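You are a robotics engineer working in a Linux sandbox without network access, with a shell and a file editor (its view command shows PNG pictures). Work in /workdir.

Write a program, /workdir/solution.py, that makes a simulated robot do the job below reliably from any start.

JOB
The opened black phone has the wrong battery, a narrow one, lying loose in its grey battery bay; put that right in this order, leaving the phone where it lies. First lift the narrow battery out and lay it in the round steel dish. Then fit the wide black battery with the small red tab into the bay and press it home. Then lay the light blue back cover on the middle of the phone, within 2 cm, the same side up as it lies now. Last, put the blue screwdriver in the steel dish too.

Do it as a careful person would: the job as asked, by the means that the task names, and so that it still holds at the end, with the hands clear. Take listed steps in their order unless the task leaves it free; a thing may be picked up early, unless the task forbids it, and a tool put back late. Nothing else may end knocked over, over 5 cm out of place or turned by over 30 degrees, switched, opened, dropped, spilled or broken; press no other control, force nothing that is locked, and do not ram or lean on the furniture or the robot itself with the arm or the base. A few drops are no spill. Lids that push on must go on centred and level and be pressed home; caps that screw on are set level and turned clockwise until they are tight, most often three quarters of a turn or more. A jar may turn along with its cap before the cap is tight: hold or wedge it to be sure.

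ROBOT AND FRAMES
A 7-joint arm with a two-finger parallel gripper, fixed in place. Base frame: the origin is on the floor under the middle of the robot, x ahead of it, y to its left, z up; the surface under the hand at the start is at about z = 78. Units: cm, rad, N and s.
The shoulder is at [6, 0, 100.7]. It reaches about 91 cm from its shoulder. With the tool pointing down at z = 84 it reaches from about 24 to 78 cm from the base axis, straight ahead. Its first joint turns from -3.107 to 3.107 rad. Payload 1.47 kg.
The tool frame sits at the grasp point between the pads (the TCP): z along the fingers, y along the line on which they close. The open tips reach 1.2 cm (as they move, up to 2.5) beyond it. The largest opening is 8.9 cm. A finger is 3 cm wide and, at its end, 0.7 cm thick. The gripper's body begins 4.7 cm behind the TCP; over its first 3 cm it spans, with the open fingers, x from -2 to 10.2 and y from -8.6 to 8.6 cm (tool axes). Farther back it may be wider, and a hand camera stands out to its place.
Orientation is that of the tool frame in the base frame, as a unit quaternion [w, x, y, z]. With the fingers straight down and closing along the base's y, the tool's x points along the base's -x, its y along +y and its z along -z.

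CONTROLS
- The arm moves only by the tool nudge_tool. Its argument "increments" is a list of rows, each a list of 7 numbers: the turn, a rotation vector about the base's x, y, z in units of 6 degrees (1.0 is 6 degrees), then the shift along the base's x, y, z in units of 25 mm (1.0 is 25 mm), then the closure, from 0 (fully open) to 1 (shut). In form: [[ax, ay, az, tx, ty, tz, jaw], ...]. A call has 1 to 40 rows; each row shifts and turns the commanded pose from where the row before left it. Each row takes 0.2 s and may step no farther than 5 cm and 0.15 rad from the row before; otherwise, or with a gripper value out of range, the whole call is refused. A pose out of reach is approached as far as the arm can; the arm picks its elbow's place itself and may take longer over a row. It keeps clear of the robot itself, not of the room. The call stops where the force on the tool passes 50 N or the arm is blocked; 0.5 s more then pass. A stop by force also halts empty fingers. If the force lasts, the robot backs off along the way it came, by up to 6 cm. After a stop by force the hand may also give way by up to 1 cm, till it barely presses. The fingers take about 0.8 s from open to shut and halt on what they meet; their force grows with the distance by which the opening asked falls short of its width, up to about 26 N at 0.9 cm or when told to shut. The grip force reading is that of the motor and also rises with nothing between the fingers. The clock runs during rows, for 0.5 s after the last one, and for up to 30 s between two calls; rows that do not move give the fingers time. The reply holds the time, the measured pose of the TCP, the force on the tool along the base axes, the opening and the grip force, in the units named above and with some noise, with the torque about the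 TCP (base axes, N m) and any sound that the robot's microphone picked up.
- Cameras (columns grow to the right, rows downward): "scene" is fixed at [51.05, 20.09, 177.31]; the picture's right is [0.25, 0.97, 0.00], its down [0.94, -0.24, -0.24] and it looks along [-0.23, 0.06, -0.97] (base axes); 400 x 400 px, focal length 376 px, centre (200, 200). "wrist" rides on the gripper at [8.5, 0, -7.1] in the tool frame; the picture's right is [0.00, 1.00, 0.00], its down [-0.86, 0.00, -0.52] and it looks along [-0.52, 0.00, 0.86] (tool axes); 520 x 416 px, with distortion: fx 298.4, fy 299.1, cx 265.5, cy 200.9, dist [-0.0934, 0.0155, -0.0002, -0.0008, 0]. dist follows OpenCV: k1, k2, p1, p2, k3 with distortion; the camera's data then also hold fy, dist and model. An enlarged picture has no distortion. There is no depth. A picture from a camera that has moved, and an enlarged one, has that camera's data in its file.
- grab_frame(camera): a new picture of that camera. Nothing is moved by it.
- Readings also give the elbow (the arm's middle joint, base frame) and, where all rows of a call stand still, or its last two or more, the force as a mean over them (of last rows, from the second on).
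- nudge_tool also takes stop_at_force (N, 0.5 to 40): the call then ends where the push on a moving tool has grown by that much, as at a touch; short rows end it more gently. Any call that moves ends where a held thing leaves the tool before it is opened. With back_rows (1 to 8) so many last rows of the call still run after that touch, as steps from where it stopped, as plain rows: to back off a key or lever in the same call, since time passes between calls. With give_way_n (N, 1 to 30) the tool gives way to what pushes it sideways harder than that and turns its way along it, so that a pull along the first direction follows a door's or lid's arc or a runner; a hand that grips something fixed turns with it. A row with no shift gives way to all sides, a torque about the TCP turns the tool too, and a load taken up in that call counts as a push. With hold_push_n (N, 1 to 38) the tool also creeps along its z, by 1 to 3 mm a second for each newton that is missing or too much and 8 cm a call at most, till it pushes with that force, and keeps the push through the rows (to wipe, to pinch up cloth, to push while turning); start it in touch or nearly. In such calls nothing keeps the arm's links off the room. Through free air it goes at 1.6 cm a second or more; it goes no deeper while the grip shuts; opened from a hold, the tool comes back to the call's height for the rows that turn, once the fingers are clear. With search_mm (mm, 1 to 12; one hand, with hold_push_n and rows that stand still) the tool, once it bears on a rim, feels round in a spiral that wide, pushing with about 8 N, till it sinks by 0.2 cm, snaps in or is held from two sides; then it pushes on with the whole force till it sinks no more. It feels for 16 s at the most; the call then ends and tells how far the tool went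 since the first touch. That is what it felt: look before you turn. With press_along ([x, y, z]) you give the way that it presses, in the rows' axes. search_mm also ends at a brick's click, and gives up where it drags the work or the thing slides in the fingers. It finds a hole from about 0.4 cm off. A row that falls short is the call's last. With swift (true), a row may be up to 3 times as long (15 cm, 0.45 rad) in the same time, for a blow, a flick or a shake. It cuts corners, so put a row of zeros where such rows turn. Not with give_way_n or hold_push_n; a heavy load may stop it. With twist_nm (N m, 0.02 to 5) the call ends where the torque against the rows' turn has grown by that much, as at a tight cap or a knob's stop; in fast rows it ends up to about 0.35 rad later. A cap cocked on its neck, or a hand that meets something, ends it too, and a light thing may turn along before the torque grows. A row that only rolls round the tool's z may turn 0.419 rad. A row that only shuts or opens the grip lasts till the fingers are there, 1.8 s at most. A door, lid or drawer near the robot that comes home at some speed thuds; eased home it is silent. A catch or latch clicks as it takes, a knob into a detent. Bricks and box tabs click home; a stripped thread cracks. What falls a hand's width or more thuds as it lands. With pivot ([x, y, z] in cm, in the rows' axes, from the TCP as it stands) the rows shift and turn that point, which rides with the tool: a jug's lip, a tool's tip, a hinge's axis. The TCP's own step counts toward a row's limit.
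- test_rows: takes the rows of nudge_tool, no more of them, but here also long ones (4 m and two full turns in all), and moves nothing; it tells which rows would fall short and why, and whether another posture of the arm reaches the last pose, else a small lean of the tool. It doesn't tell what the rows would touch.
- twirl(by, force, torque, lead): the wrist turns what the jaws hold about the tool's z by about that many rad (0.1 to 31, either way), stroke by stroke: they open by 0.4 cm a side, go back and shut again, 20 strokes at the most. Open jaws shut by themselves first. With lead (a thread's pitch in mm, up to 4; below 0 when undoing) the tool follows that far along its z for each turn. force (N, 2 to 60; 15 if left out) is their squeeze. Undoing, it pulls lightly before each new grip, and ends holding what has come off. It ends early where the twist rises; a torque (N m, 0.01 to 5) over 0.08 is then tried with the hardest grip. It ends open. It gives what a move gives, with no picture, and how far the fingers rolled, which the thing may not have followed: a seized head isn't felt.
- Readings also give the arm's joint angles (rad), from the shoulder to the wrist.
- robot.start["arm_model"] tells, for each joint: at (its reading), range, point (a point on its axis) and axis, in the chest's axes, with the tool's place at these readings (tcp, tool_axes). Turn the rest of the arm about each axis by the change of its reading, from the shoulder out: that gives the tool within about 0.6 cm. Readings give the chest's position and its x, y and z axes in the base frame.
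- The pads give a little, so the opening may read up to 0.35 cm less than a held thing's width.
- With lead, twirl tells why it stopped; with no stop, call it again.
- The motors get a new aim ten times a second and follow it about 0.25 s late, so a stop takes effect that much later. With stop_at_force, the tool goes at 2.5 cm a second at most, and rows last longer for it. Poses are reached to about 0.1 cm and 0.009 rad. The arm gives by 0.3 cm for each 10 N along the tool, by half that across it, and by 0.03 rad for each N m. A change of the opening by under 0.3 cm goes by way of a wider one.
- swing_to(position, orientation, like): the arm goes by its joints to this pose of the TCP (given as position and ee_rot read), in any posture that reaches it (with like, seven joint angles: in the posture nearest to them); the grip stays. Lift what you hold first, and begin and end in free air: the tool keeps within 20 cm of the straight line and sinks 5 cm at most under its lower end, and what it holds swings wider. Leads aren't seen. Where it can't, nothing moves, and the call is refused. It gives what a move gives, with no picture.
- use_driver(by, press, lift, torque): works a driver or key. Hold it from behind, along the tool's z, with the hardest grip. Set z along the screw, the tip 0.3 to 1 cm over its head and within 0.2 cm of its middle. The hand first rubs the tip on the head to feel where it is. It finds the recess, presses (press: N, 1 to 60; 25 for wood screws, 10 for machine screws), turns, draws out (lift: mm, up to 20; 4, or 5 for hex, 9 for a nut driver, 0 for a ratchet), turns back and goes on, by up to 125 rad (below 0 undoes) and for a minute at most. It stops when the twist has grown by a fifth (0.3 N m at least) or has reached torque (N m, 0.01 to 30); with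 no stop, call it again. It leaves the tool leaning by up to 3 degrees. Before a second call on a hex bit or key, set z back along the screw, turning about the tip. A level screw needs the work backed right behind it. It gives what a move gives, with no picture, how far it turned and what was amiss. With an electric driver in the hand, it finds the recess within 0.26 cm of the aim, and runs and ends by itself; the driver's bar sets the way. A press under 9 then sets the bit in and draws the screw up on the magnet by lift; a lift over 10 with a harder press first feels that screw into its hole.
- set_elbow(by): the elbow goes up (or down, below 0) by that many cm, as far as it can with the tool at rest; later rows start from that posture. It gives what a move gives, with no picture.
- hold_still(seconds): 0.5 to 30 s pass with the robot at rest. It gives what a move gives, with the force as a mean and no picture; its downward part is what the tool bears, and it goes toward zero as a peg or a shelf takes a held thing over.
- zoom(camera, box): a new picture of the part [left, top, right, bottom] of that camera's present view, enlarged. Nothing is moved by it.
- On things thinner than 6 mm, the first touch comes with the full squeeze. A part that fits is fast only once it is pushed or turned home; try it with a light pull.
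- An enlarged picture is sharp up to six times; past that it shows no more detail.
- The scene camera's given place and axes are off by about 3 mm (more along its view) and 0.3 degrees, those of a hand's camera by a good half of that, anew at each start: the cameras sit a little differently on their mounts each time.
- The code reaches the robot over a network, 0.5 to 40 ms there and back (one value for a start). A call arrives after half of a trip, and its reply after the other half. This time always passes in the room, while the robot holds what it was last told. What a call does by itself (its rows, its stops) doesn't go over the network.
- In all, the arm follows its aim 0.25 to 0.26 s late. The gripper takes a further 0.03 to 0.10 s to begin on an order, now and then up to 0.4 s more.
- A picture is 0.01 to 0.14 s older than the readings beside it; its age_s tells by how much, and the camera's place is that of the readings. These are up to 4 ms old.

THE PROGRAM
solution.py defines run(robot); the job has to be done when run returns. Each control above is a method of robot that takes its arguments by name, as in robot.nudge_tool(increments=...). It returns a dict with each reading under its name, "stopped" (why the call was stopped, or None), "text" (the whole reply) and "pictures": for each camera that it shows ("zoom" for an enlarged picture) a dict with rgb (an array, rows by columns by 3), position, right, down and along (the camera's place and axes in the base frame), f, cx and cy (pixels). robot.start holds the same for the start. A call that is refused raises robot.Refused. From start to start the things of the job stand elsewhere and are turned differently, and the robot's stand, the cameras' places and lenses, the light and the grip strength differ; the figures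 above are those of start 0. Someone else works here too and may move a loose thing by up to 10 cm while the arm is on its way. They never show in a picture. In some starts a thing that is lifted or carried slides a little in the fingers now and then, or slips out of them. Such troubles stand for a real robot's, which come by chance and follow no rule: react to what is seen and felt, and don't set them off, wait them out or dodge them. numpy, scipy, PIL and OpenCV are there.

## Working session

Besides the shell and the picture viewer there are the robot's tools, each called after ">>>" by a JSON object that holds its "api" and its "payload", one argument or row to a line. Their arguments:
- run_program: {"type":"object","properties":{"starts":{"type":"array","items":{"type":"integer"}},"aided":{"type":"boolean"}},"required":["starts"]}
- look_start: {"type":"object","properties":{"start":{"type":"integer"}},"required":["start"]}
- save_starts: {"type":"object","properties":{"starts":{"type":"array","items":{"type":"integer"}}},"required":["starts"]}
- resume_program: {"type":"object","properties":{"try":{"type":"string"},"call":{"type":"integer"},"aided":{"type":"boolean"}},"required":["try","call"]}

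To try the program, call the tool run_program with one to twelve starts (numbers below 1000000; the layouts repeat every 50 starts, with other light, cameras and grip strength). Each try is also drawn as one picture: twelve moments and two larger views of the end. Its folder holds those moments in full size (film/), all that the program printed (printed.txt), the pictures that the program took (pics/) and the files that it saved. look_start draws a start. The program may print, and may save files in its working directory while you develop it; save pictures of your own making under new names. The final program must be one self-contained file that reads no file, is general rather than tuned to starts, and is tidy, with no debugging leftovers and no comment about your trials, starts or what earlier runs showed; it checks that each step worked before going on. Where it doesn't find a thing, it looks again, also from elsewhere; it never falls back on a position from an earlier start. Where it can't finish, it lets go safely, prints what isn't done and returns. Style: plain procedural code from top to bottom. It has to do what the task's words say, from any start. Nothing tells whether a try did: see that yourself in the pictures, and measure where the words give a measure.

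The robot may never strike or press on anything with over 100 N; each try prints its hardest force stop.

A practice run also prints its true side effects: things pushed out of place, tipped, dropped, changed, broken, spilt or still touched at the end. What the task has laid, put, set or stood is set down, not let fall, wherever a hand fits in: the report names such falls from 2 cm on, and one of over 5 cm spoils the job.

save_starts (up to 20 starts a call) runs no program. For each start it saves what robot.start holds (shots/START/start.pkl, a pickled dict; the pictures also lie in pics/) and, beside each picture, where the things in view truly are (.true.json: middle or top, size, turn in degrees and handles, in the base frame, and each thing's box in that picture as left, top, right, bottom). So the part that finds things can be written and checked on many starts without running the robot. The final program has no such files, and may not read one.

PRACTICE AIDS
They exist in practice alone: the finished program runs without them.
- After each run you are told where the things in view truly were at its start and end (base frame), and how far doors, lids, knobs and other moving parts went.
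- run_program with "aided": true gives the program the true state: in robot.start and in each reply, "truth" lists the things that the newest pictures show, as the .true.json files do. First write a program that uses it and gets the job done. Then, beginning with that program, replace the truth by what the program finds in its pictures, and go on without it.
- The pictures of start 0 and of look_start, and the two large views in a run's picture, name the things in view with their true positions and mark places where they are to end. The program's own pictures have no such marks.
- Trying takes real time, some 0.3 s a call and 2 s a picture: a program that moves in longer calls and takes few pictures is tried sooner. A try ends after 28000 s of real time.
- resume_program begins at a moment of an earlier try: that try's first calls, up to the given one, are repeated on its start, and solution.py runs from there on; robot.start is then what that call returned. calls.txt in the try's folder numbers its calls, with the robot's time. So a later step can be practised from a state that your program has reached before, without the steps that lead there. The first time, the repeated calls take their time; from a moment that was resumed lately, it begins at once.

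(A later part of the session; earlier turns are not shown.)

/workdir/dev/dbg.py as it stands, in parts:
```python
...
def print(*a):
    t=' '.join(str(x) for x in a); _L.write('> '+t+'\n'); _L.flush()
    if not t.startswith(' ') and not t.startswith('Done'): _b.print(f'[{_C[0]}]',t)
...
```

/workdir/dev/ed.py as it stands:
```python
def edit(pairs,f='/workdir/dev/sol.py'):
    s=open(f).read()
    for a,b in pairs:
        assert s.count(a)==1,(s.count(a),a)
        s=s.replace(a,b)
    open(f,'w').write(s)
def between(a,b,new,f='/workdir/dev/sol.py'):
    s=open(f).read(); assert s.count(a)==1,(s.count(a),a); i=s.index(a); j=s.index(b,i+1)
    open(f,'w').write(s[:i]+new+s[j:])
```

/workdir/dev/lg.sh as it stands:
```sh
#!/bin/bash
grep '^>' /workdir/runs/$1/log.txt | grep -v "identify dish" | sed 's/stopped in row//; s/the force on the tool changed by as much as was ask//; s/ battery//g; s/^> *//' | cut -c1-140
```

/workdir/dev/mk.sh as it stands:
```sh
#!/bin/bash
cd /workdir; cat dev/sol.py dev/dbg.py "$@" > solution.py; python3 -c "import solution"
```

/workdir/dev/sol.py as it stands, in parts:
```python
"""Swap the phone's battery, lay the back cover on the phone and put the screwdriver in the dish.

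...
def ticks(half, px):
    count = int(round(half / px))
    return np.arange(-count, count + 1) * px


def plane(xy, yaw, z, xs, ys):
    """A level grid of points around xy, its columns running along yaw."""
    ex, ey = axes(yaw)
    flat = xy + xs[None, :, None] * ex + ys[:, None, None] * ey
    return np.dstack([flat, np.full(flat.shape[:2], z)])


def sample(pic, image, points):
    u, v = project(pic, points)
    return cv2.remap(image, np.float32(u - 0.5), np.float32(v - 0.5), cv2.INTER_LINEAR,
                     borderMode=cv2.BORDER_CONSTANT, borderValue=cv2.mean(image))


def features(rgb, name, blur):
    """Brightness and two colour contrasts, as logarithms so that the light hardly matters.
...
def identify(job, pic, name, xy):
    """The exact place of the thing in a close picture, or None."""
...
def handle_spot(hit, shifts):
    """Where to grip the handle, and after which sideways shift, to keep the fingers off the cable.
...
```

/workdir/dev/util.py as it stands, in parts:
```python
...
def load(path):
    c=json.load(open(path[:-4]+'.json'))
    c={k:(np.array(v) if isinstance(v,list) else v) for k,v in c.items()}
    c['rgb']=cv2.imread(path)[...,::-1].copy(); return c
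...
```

```bash
cd /workdir; ls runs; cat > dev/g7.py <<'E'
import sys,pickle,glob,numpy as np,cv2
sys.path.insert(0,'dev'); import sol; from sol import *
from PIL import Image
ims=[]
for f in sorted(glob.glob('runs/01[0-7]*/ident.pkl')):
    D=[d for d in pickle.load(open(f,'rb')) if d['name']=='screwdriver']
    for d in D[:1]:
        hit=identify({'seen':d['seen']},d['pic'],'screwdriver',d['xy'])
        if not hit: continue
        xs, ys = ticks(8, 0.1), ticks(4.5, 0.1)
        P=plane(hit["xy"], hit["yaw"], hit["floor"] + 0.3, xs, ys)
        view = sample(hit["pic"], features(hit["pic"]["rgb"], "screwdriver", 1.0),P)
        foreign = np.abs(view - np.median(view, axis=(0, 1)))[..., 1] > 0.4
        foreign[np.abs(ys) < 0.65] = False
        rgb=sample(hit['pic'],hit['pic']['rgb'],P)
        im=np.vstack([rgb,np.dstack([foreign*255]*3).astype(np.uint8)])
        im=cv2.resize(im,None,fx=2,fy=2); cv2.putText(im,f[5:16],(5,15),0,0.5,(255,255,0))
        ims.append(im); print(f[5:16],np.round(handle_spot(hit,[0,-2.4,2.4]),2))
        pickle.dump(hit,open('dev/hs_'+f[5:16].replace('/','')+'.pkl','wb'))
while len(ims)%4: ims.append(ims[0]*0)
Image.fromarray(np.vstack([np.hstack(ims[i:i+4]) for i in range(0,len(ims),4)])).save('dev/v.png')
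E
python3 dev/g7.py
```

```text
002_start1
004_start0
005_start0
006_start3
007_start3
008_start23
008_start36
009_start0
010_start0
010_start2
011_start0
011_start1
012_start0
012_start1
012_start2
012_start3
012_start4
012_start5
013_start3
014_start3
014_start5
015_start3
015_start5
016_start16
016_start23
016_start24
016_start35
016_start36
016_start37
017_start24
010_start0/ [2. 0. 0.]
010_start2/ [2. 0. 0.]
011_start0/ [2. 0. 0.]
011_start1/ [2. 0. 0.]
015_start3/ [2. 0. 0.]
015_start5/ [2. 0. 0.]
016_start16 [2. 0. 0.]
016_start24 [1.75 0.   0.  ]
016_start36 [0.25 0.   1.  ]
016_start37 [2. 0. 0.]
```

View /workdir/dev/v.png

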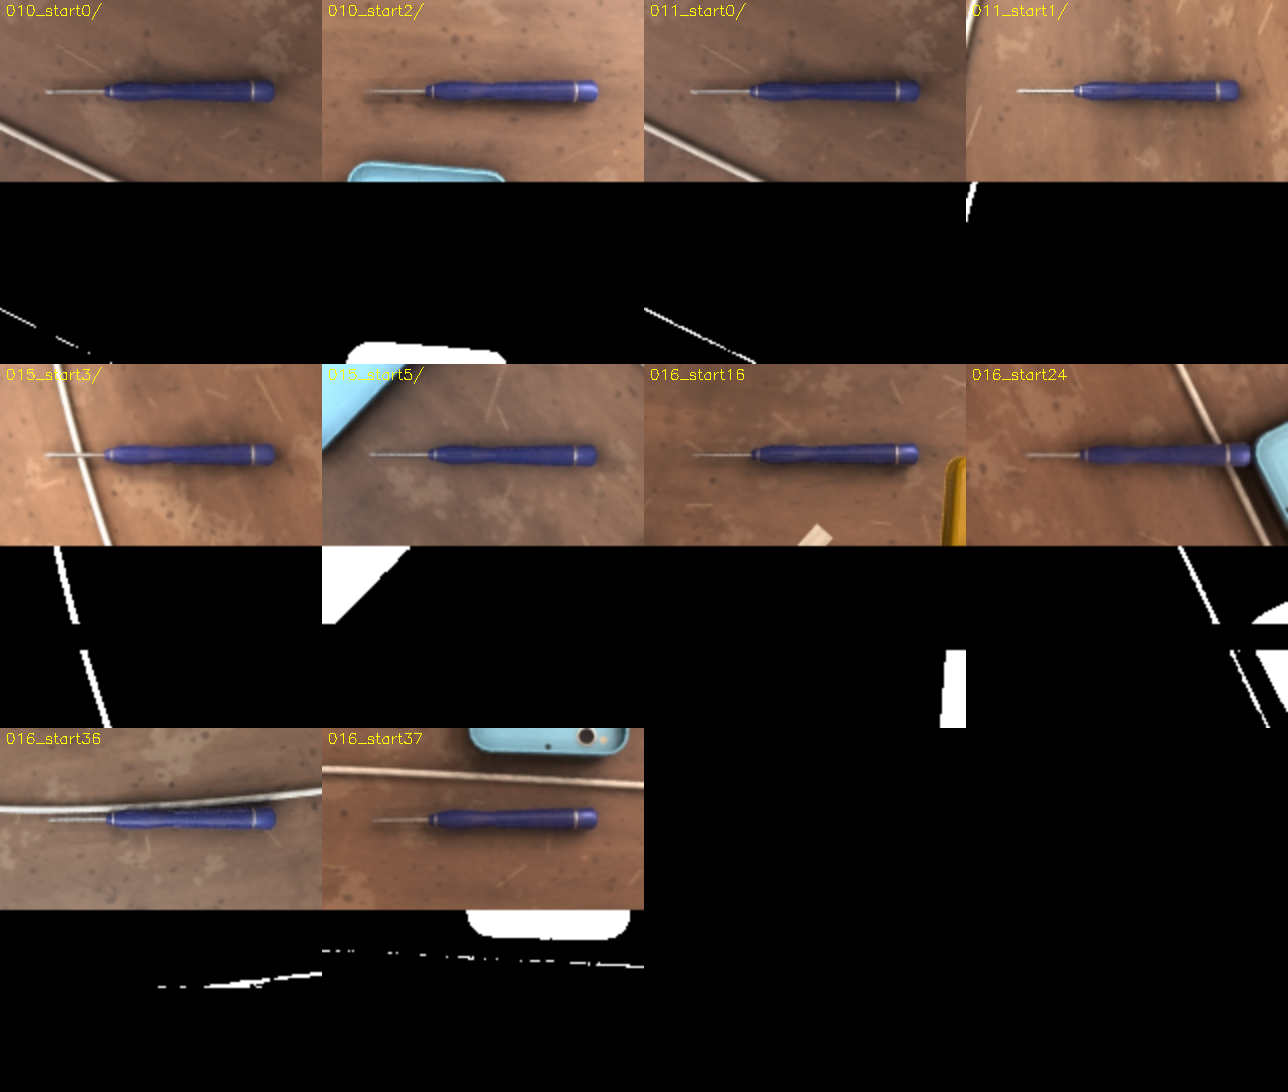

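```bash
cd /workdir; cat > dev/g7.py <<'E'
import sys,pickle,glob,numpy as np,cv2
sys.path.insert(0,'dev'); import sol; from sol import *
from PIL import Image
ims=[]
for f in sorted(glob.glob('dev/hs_*.pkl')):
        hit=pickle.load(open(f,'rb'))
        xs, ys = ticks(8, 0.1), ticks(4.5, 0.1)
        P=plane(hit["xy"], hit["yaw"], hit["floor"] + 0.3, xs, ys)
        view = sample(hit["pic"], features(hit["pic"]["rgb"], "screwdriver", 1.0),P)
        light,tint,_=np.moveaxis(view - np.median(view, axis=(0, 1)),-1,0)
        aside=np.abs(ys)[:,None]
        pale=light-tint
        foreign = (np.abs(tint) > 0.4)&(aside>0.75) | (pale>0.55)&(light>0.15)&(aside>0.55)
        rgb=sample(hit['pic'],hit['pic']['rgb'],P)
        im=np.vstack([rgb,np.dstack([foreign*255,np.clip(pale*200,0,255),foreign*255]).astype(np.uint8)])
        im=cv2.resize(im,None,fx=2,fy=2); cv2.putText(im,f[7:18],(5,15),0,0.5,(255,255,0))
        ims.append(im); print(f[7:18],np.round(handle_spot(hit,[0,-2.4,2.4]),2))
while len(ims)%4: ims.append(ims[0]*0)
Image.fromarray(np.vstack([np.hstack(ims[i:i+4]) for i in range(0,len(ims),4)])).save('dev/v.png')
E
python3 dev/g7.py
```

```text
010_start0. [2. 0. 0.]
010_start2. [2. 0. 0.]
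011_start0. [2. 0. 0.]
011_start1. [2. 0. 0.]
015_start3. [2. 0. 0.]
015_start5. [2. 0. 0.]
016_start16 [2. 0. 0.]
016_start24 [1.75 0.   0.  ]
016_start36 [0.25 0.   1.  ]
016_start37 [2. 0. 0.]
```

View /workdir/dev/v.png

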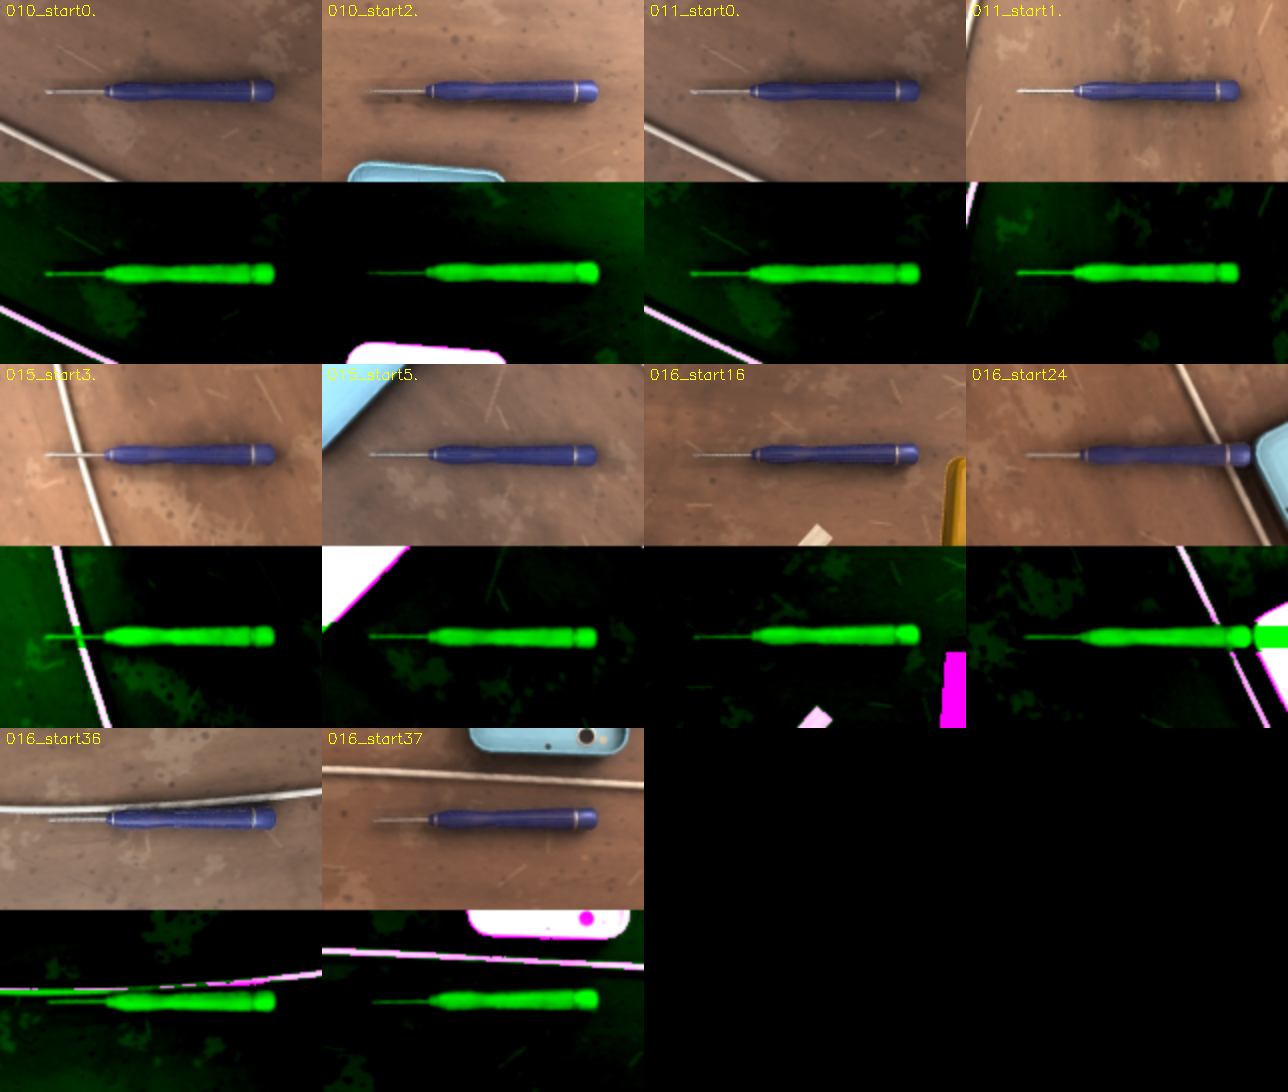

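```bash
cd /workdir; cat > /tmp/e.py <<'E'
import sys; sys.path.insert(0,'/workdir/dev')
from ed import *
between('''    foreign = np.abs(view - np.median(view''','''def stow_screwdriver''','''    light, tint, _ = np.moveaxis(view - np.median(view, axis=(0, 1)), -1, 0)
    aside = np.abs(ys)[:, None]
    foreign = ((np.abs(tint) > 0.4) & (aside > 0.75)) | ((light - tint > 0.55) & (light > 0.1) & (aside > 0.45))
    options = []
    for shift in shifts:
        for along in np.arange(-0.5, 4.1, 0.25):
            clutter = foreign[np.abs(ys - shift) < 2.0][:, np.abs(xs - along) < 1.9].mean()
            crowded = clutter > 0.003
            options.append((2 * crowded + 20 * clutter + 0.2 * abs(along - 2.0) + 0.4 * abs(shift), along, shift, crowded))
    return min(options)[1:]


''')
E
python3 /tmp/e.py; python3 dev/g7.py; dev/mk.sh
```

```text
010_start0. [2. 0. 0.]
010_start2. [2. 0. 0.]
011_start0. [2. 0. 0.]
011_start1. [2. 0. 0.]
015_start3. [2. 0. 0.]
015_start5. [2. 0. 0.]
016_start16 [2. 0. 0.]
016_start24 [2. 0. 0.]
016_start36 [2.  2.4 0. ]
016_start37 [0.5 0.  0. ]
```

>>> {"api": "run_program", "payload": {
  "starts": [36,23,35,24],
  "aided": true
}}

```text
start 36: the program ran to its end; ended at 298 s after 110 calls; force stops 0; side effects: none; picture: runs/018_start36/film.png
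truly, at the start (base frame, cm): thin old battery middle [41.0, 48.1, 78.5], turned -45.0 degrees; steel parts dish middle [59.7, 9.9, 80.1], turned -36.0 degrees; opened phone middle [41.0, 48.1, 78.4], turned -45.0 degrees; phone back cover middle [18.6, 54.9, 78.3], turned -45.0 degrees; blue screwdriver middle [63.6, 38.5, 78.5], turned 55.0 degrees; phone battery middle [45.9, 34.7, 78.2], turned -45.0 degrees
truly, at the end (base frame, cm): thin old battery middle [59.6, 12.1, 78.6], turned -80.0 degrees; steel parts dish middle [59.7, 9.9, 80.1], turned -36.0 degrees; opened phone middle [41.0, 48.1, 78.4], turned -45.0 degrees; phone back cover middle [41.0, 48.1, 79.1], turned -45.0 degrees; blue screwdriver middle [60.0, 8.6, 78.9], turned 11.0 degrees
truly, parts that move: phone power button slides from 0 (shut) to 1 (open) mm: -0 at the start, -0 to -0 on the way, -0 at the end
[84] slide screwdriver [63.48, 38.53] -> [62.09, 36.57] 0.0
[110] calls 110 cpu 88

start 23: the program ran to its end; ended at 294 s after 107 calls; force stops 0; side effects: none; picture: runs/018_start23/film.png
truly, at the start (base frame, cm): thin old battery middle [30.4, 51.6, 78.5], turned -45.0 degrees; steel parts dish middle [61.4, 10.2, 80.1], turned 33.0 degrees; opened phone middle [30.4, 51.6, 78.4], turned -45.0 degrees; phone back cover middle [6.9, 74.8, 78.3], turned -45.0 degrees; blue screwdriver middle [60.2, 37.2, 78.9], turned -126.0 degrees; phone battery middle [35.3, 38.2, 78.2], turned -45.0 degrees; board cover middle [34.0, 55.2, 78.6], turned -45.0 degrees; charging cable middle [44.5, 59.6, 78.2]
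truly, at the end (base frame, cm): thin old battery middle [60.8, 12.4, 78.6], turned -80.0 degrees; steel parts dish middle [61.4, 10.2, 80.1], turned 33.0 degrees; opened phone middle [30.4, 51.7, 78.4], turned -45.0 degrees; phone back cover middle [30.4, 51.7, 79.1], turned -45.0 degrees; blue screwdriver middle [61.6, 8.8, 78.9], turned 10.0 degrees; usb plug middle [85.5, 36.2, 79.1], turned -49.0 degrees; charger switch middle [88.2, 38.8, 82.0], turned to -9.0 degrees (shut -9.0, open 9.0)
truly, parts that move: charger switch turns from -9 (shut) to 9 (open) degrees: -9 at the start, -9 to -9 on the way, -9 at the end; phone power button slides from 0 (shut) to 1 (open) mm: -0 at the start, -0 to -0 on the way, -0 at the end
[81] slide screwdriver [60.13, 37.3] -> [62.48, 37.75] 0.0
[107] calls 107 cpu 87

start 35: the program ran to its end; ended at 373 s after 142 calls; force stops 0; side effects: thin old battery was let fall 4 cm into its place; picture: runs/018_start35/film.png
truly, at the start (base frame, cm): thin old battery middle [41.0, 48.1, 78.5], turned -45.0 degrees; steel parts dish middle [68.1, 16.8, 80.1], turned 103.0 degrees; opened phone middle [41.0, 48.1, 78.4], turned -45.0 degrees; phone back cover middle [15.3, 73.8, 78.3], turned -45.0 degrees; blue screwdriver middle [76.6, 36.4, 78.5], turned 75.0 degrees; phone battery middle [45.9, 34.7, 78.2], turned -45.0 degrees; board cover middle [44.6, 51.7, 78.6], turned -45.0 degrees; charging cable middle [55.1, 56.1, 78.2]; usb plug middle [26.9, 78.6, 110.0], turned 153.0 degrees; earbud middle [29.2, 79.3, 112.1], turned 175.0 degrees
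truly, at the end (base frame, cm): thin old battery middle [66.8, 19.4, 78.6], turned -58.0 degrees; steel parts dish middle [68.1, 16.8, 80.1], turned 103.0 degrees; phone back cover middle [41.0, 48.1, 79.1], turned -45.0 degrees; blue screwdriver middle [69.0, 15.7, 78.9], turned 122.0 degrees; usb plug middle [96.2, 32.6, 79.1], turned -45.0 degrees; tape scrap middle [80.8, 50.1, 78.1], turned -130.0 degrees; bench charger middle [100.4, 36.8, 79.8], turned -45.0 degrees; spares case middle [79.2, 55.3, 80.5], turned -62.0 degrees; charging cable middle [55.1, 56.1, 78.2]; short old battery middle [75.3, 56.6, 79.5], turned -43.0 degrees; empty pouch middle [84.2, 53.2, 79.5], turned -32.0 degrees
truly, parts that move: phone power button slides from 0 (shut) to 1 (open) mm: -0 at the start, -0 to -0 on the way, -0 at the end
[20] Setback: the narrow battery left the fingers
[26] slide narrow battery [60.64, 25.87] -> [58.34, 27.8] 0.0
[32] Setback: there was no room for the fingers round the narrow battery
[48] Setback: the narrow battery left the fingers
[95] Setback: the cover left the fingers
[142] calls 142 cpu 128

start 24: the program ran to its end; ended at 338 s after 128 calls; force stops 0; side effects: none; picture: runs/018_start24/film.png
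truly, at the start (base frame, cm): thin old battery middle [30.4, 44.5, 78.5], turned -45.0 degrees; steel parts dish middle [52.2, 18.1, 80.1], turned 45.0 degrees; opened phone middle [30.4, 44.6, 78.4], turned -45.0 degrees; phone back cover middle [21.7, 30.3, 78.3], turned -45.0 degrees; blue screwdriver middle [35.2, 57.5, 78.5], turned 156.0 degrees; phone battery middle [35.3, 31.1, 78.2], turned -45.0 degrees; board cover middle [34.0, 48.2, 78.6], turned -45.0 degrees; charging cable middle [44.5, 52.5, 78.2]; rubber band middle [61.2, 54.8, 80.4], turned -17.0 degrees; rubber band middle [60.8, 56.0, 80.2], turned -45.0 degrees; yellow parts tray middle [63.5, 53.1, 79.0], turned -48.0 degrees; short old battery middle [64.7, 53.1, 79.5], turned -43.0 degrees; speaker frame middle [63.8, 56.7, 80.5], turned -17.0 degrees; spares case middle [68.6, 51.7, 80.5], turned -62.0 degrees; tape scrap middle [70.2, 46.6, 78.1], turned -130.0 degrees; label backing strip middle [55.3, 62.8, 78.0]
truly, at the end (base frame, cm): thin old battery middle [51.0, 19.9, 78.6], turned -70.0 degrees; steel parts dish middle [51.7, 17.7, 80.1], turned 44.0 degrees; phone back cover middle [30.4, 44.6, 79.1], turned -45.0 degrees; blue screwdriver middle [51.8, 16.4, 78.9], turned 109.0 degrees; charging cable middle [44.5, 52.5, 78.2]; tape scrap middle [70.2, 46.6, 78.1], turned -130.0 degrees; usb plug middle [85.6, 29.1, 79.1], turned -45.0 degrees; yellow parts tray middle [63.5, 53.1, 79.0], turned -48.0 degrees; short old battery middle [64.7, 53.1, 79.5], turned -43.0 degrees; rubber band middle [61.2, 54.8, 80.4], turned -17.0 degrees; spares case middle [68.6, 51.7, 80.5], turned -62.0 degrees
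truly, parts that move: phone power button slides from 0 (shut) to 1 (open) mm: -0 at the start, -0 to -0 on the way, -0 at the end; charger switch turns from -9 (shut) to 9 (open) degrees: -9 at the start, -9 to -9 on the way, -9 at the end
[42] Setback: the wide battery left the fingers
[48] slide wide battery [31.76, 39.46] -> [36.35, 35.61] 0.0
[54] Setback: there was no room for the fingers round the wide battery
[128] calls 128 cpu 108
```

```bash
cd /workdir; dev/lg.sh 018_start35; echo; dev/lg.sh 018_start24 | grep -v identify
```

```text
[5] identify phone 0.76 0 [40.89, 48.17] ([-0.11, 0.07], 0.0) 78.0
[7] identify phone 0.75 0 [40.94, 48.22] ([-0.06, 0.12], 0.0) 78.0
[9] identify phone 0.76 0 [40.89, 48.05] ([-0.11, -0.05], 0.0) 78.0
bias [0.11, -0.03]
[11] identify phone 0.76 0 [40.94, 48.11] ([-0.06, 0.01], 0.0) 78.0
[11] identify narrow 0.75 3 [40.94, 48.11] ([-0.06, 0.01], 0.0) 78.26
[16] glimpse narrow [0.0, 0.0] 0.65
[17] stop  24:  [] [40.94, 48.11, 80.64] 4.31 [0.1, -0.9, 0.1]
[18] took narrow tip -0.0 3.53 27.4 [-0.06, 0.0, 2.28] [45.0, 0.0, 0.0]
[20] stop  15: the held thing left the tool; the commanded pose is [] [61.45, 25.47, 85.28] 2.44 [0.9, -1.2, 0.1]
Setback: the narrow left the fingers
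[26] identify narrow 0.79 0 [60.64, 25.87] ([0.04, -0.03], 0.5) 78.0
no room narrow
slide narrow [60.64, 25.87] -> [58.34, 27.8] 0.0
[30] stop  29:  [] [60.76, 27.87, 81.1] 0.52 [-0.3, -0.6, 0.5]
Setback: there was no room for the fingers round the narrow
[39] identify narrow 0.82 0 [58.63, 27.4] ([-0.07, 0.0], 0.5) 78.0
[44] glimpse narrow [0.0, 0.0] 0.72
[45] stop  23:  [] [58.6, 27.4, 80.4] 4.32 [-0.4, -0.5, 1.0]
[46] took narrow tip -0.02 3.51 27.7 [0.02, -0.0, 2.27] [21.5, 0.0, 0.0]
[48] stop  8: the held thing left the tool; the commanded pose is  [] [67.21, 19.18, 85.41] 2.41 [-0.6, 0.0, 0.1]
Setback: the narrow left the fingers
[54] identify narrow 0.79 1 [66.73, 19.37] ([-0.07, -0.03], 0.0) 78.4
Done: narrow into the dish
[56] identify phone 0.78 1 [40.94, 48.11] ([-0.06, 0.01], 0.0) 78.0
[63] identify wide 0.9 0 [45.96, 34.71] ([0.06, 0.01], 0.0) 78.0
[67] glimpse wide [0.07, 0.07] 0.81
[68] stop  23:  [] [45.9, 34.82, 79.84] 7.18 [0.2, -0.2, 0.5]
[69] took wide tip -0.0 6.12 27.9 [-0.03, -0.0, 1.89] [45.0, 0.0, -0.0]
[72] glimpse phone [0.07, 0.07] 0.9
[74] stop  9: e [] [40.44, 47.6, 80.76] 6.12 [0.8, -0.7, 0.9]
[74] let go wide [40.42, 47.58] under 78.65 tip 78.67 ([40.4, 47.5, 78.9], 0)
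[78] identify wide 0.77 1 [40.38, 47.55] ([-0.02, 0.05], 0.0) 78.68
[82] stop  22:  ['heard: snap'] [40.37, 47.53, 81.21] 2.58 [0.0, -0.9, 0.9]
[85] identify wide 0.76 1 [40.35, 47.52] ([-0.05, 0.02], 0.0) 78.68
Done: wide pressed home
[85] identify phone 0.75 2 [40.94, 48.11] ([-0.06, 0.01], 0.0) 78.0
[87] identify cover 0.92 0 [15.3, 73.81] ([0.0, 0.01], 0.0) 78.0
[91] glimpse cover [0.0, 0.0] 0.94
[92] stop  24:  [] [16.14, 74.63, 79.49] 8.89 [-0.4, -0.4, 0.5]
[93] took cover tip 0.03 7.55 26.8 [-1.31, 0.0, 1.49] [45.0, 10.0, 0.0]
[95] stop  14: the held thing left the tool; the commanded pose is [] [34.67, 55.95, 82.11] 6.48 [0.8, 0.1, -0.3]
Setback: the cover left the fingers
[100] identify phone 0.74 2 [40.94, 48.11] ([-0.06, 0.01], 0.0) 78.0
[102] identify cover 0.9 0 [32.6, 56.32] ([0.0, 0.02], 0.0) 78.0
[104] identify cover 0.9 0 [32.66, 56.37] ([0.06, 0.07], 0.0) 78.0
[107] glimpse cover [0.07, 0.07] 0.93
[108] stop  25:  [] [32.64, 56.38, 79.23] 8.89 [0.0, 0.0, 0.9]
[109] took cover tip 0.01 7.57 27.4 [0.0, 0.0, 1.43] [44.0, 0.0, 0.0]
[112] glimpse phone [0.07, -0.07] 0.64
[115] stop  11:  [] [41.03, 48.14, 80.6] 7.57 [0.9, 0.2, 0.7]
[115] let go cover [41.03, 48.14] under 78.87 tip 78.88 ([41.0, 48.1, 79.1], 0)
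[119] identify cover 0.89 0 [41.0, 48.17] ([0.0, 0.07], 0.0) 78.68
Done: cover onto the phone
[123] identify narrow 0.78 1 [66.73, 19.37] ([-0.07, -0.03], 0.0) 78.4
[125] identify screwdriver 0.93 0 [76.48, 36.51] ([-0.12, 0.11], 0.0) 78.0
handle [2.0, 0.0, 0.0]
[129] glimpse screwdriver [-0.1, 0.03] 0.92
[130] stop  34:  [] [75.08, 36.81, 80.91] 2.1 [-0.4, -0.3, 0.6]
[131] took screwdriver tip -0.02 0.97 28.2 [0.43, 0.0, 2.72] [-15.0, 22.0, 0.0]
[134] glimpse dish [0.1, 0.1] 0.97
[137] stop  13:  [] [67.7, 14.84, 81.3] 0.97 [-0.4, -0.6, 0.2]
[137] let go screwdriver [68.9, 15.58] under 78.42 tip 78.4 ([69.0, 15.7, 78.9], 1)
[141] identify screwdriver 0.73 1 [68.92, 15.64] ([-0.08, -0.06], 0.0) 78.4
Done: screwdriver into the dish
calls 142 cpu 128

bias [0.1, 0.03]
[16] glimpse narrow [0.0, 0.0] 0.85
[17] stop  23:  [] [30.45, 44.57, 80.64] 4.31 [0.3, 1.1, -0.1]
[18] took narrow tip -0.0 3.53 28.3 [0.05, 0.0, 2.28] [45.0, 0.0, 0.0]
[21] glimpse dish [0.1, -0.2] 0.92
[24] stop  13:  [] [51.39, 20.19, 80.89] 3.53 [0.1, 0.0, 0.2]
[24] let go narrow [51.43, 20.21] under 78.4 tip 78.4 ([51.4, 20.2, 78.6], 0)
Done: narrow into the dish
[38] glimpse wide [0.0, 0.0] 0.86
[39] stop  23:  [] [35.29, 31.12, 79.8] 7.3 [-1.4, 0.5, 0.6]
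[40] took wide tip 0.04 6.17 26.9 [-0.05, 0.0, 1.9] [45.25, 0.0, 0.0]
[42] stop  10: the held thing left the tool; the commanded pose is [] [29.89, 43.98, 81.85] 5.08 [-0.4, -0.5, 0.6]
Setback: the wide left the fingers
no room wide
slide wide [31.76, 39.46] -> [36.35, 35.61] 0.0
[52] stop  22:  [] [31.79, 39.5, 81.67] 1.96 [0.2, -0.4, 1.2]
Setback: there was no room for the fingers round the wide
[66] glimpse wide [0.0, 0.0] 0.85
[67] stop  24:  [] [35.86, 36.24, 79.79] 7.26 [-0.6, -0.7, 0.1]
[68] took wide tip 0.03 6.17 27.0 [0.05, 0.0, 1.89] [44.5, 0.0, 0.0]
[71] glimpse phone [0.0, 0.0] 0.89
[73] stop  7: e [] [29.71, 43.84, 80.76] 6.17 [-0.2, -0.7, -0.5]
[73] let go wide [29.75, 43.87] under 78.65 tip 78.68 ([29.7, 43.9, 78.9], 0)
[81] stop  20:  ['heard: snap'] [29.78, 43.88, 81.2] 2.5 [0.1, 0.5, 1.3]
Done: wide pressed home
[89] glimpse cover [0.0, 0.0] 0.92
[90] stop  24:  [] [21.68, 30.41, 79.22] 8.89 [0.4, -0.4, 1.1]
[91] took cover tip 0.05 7.56 27.2 [0.03, 0.0, 1.47] [45.0, 0.0, 0.0]
[94] glimpse phone [-0.07, 0.07] 0.77
[97] stop  14:  [] [30.45, 44.59, 80.52] 7.56 [0.7, -0.3, 1.0]
[97] let go cover [30.47, 44.61] under 78.75 tip 78.79 ([30.5, 44.6, 79.1], 0)
Done: cover onto the phone
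handle [2.0, 0.0, 0.0]
[113] glimpse screwdriver [0.06, 0.19] 0.93
[114] stop  31:  [] [35.02, 56.74, 80.54] 2.05 [0.0, 0.2, 0.8]
[115] took screwdriver tip -0.0 1.0 27.9 [1.99, 0.0, 2.0] [73.0, 0.0, -0.0]
[118] glimpse dish [0.0, 0.0] 0.85
[121] stop  12:  [] [50.93, 16.06, 81.05] 0.92 [-0.2, -1.4, 1.1]
[121] let go screwdriver [52.8, 16.75] under 78.54 tip 78.53 ([51.7, 16.4, 79.0], 47)
Done: screwdriver into the dish
calls 128 cpu 108
```

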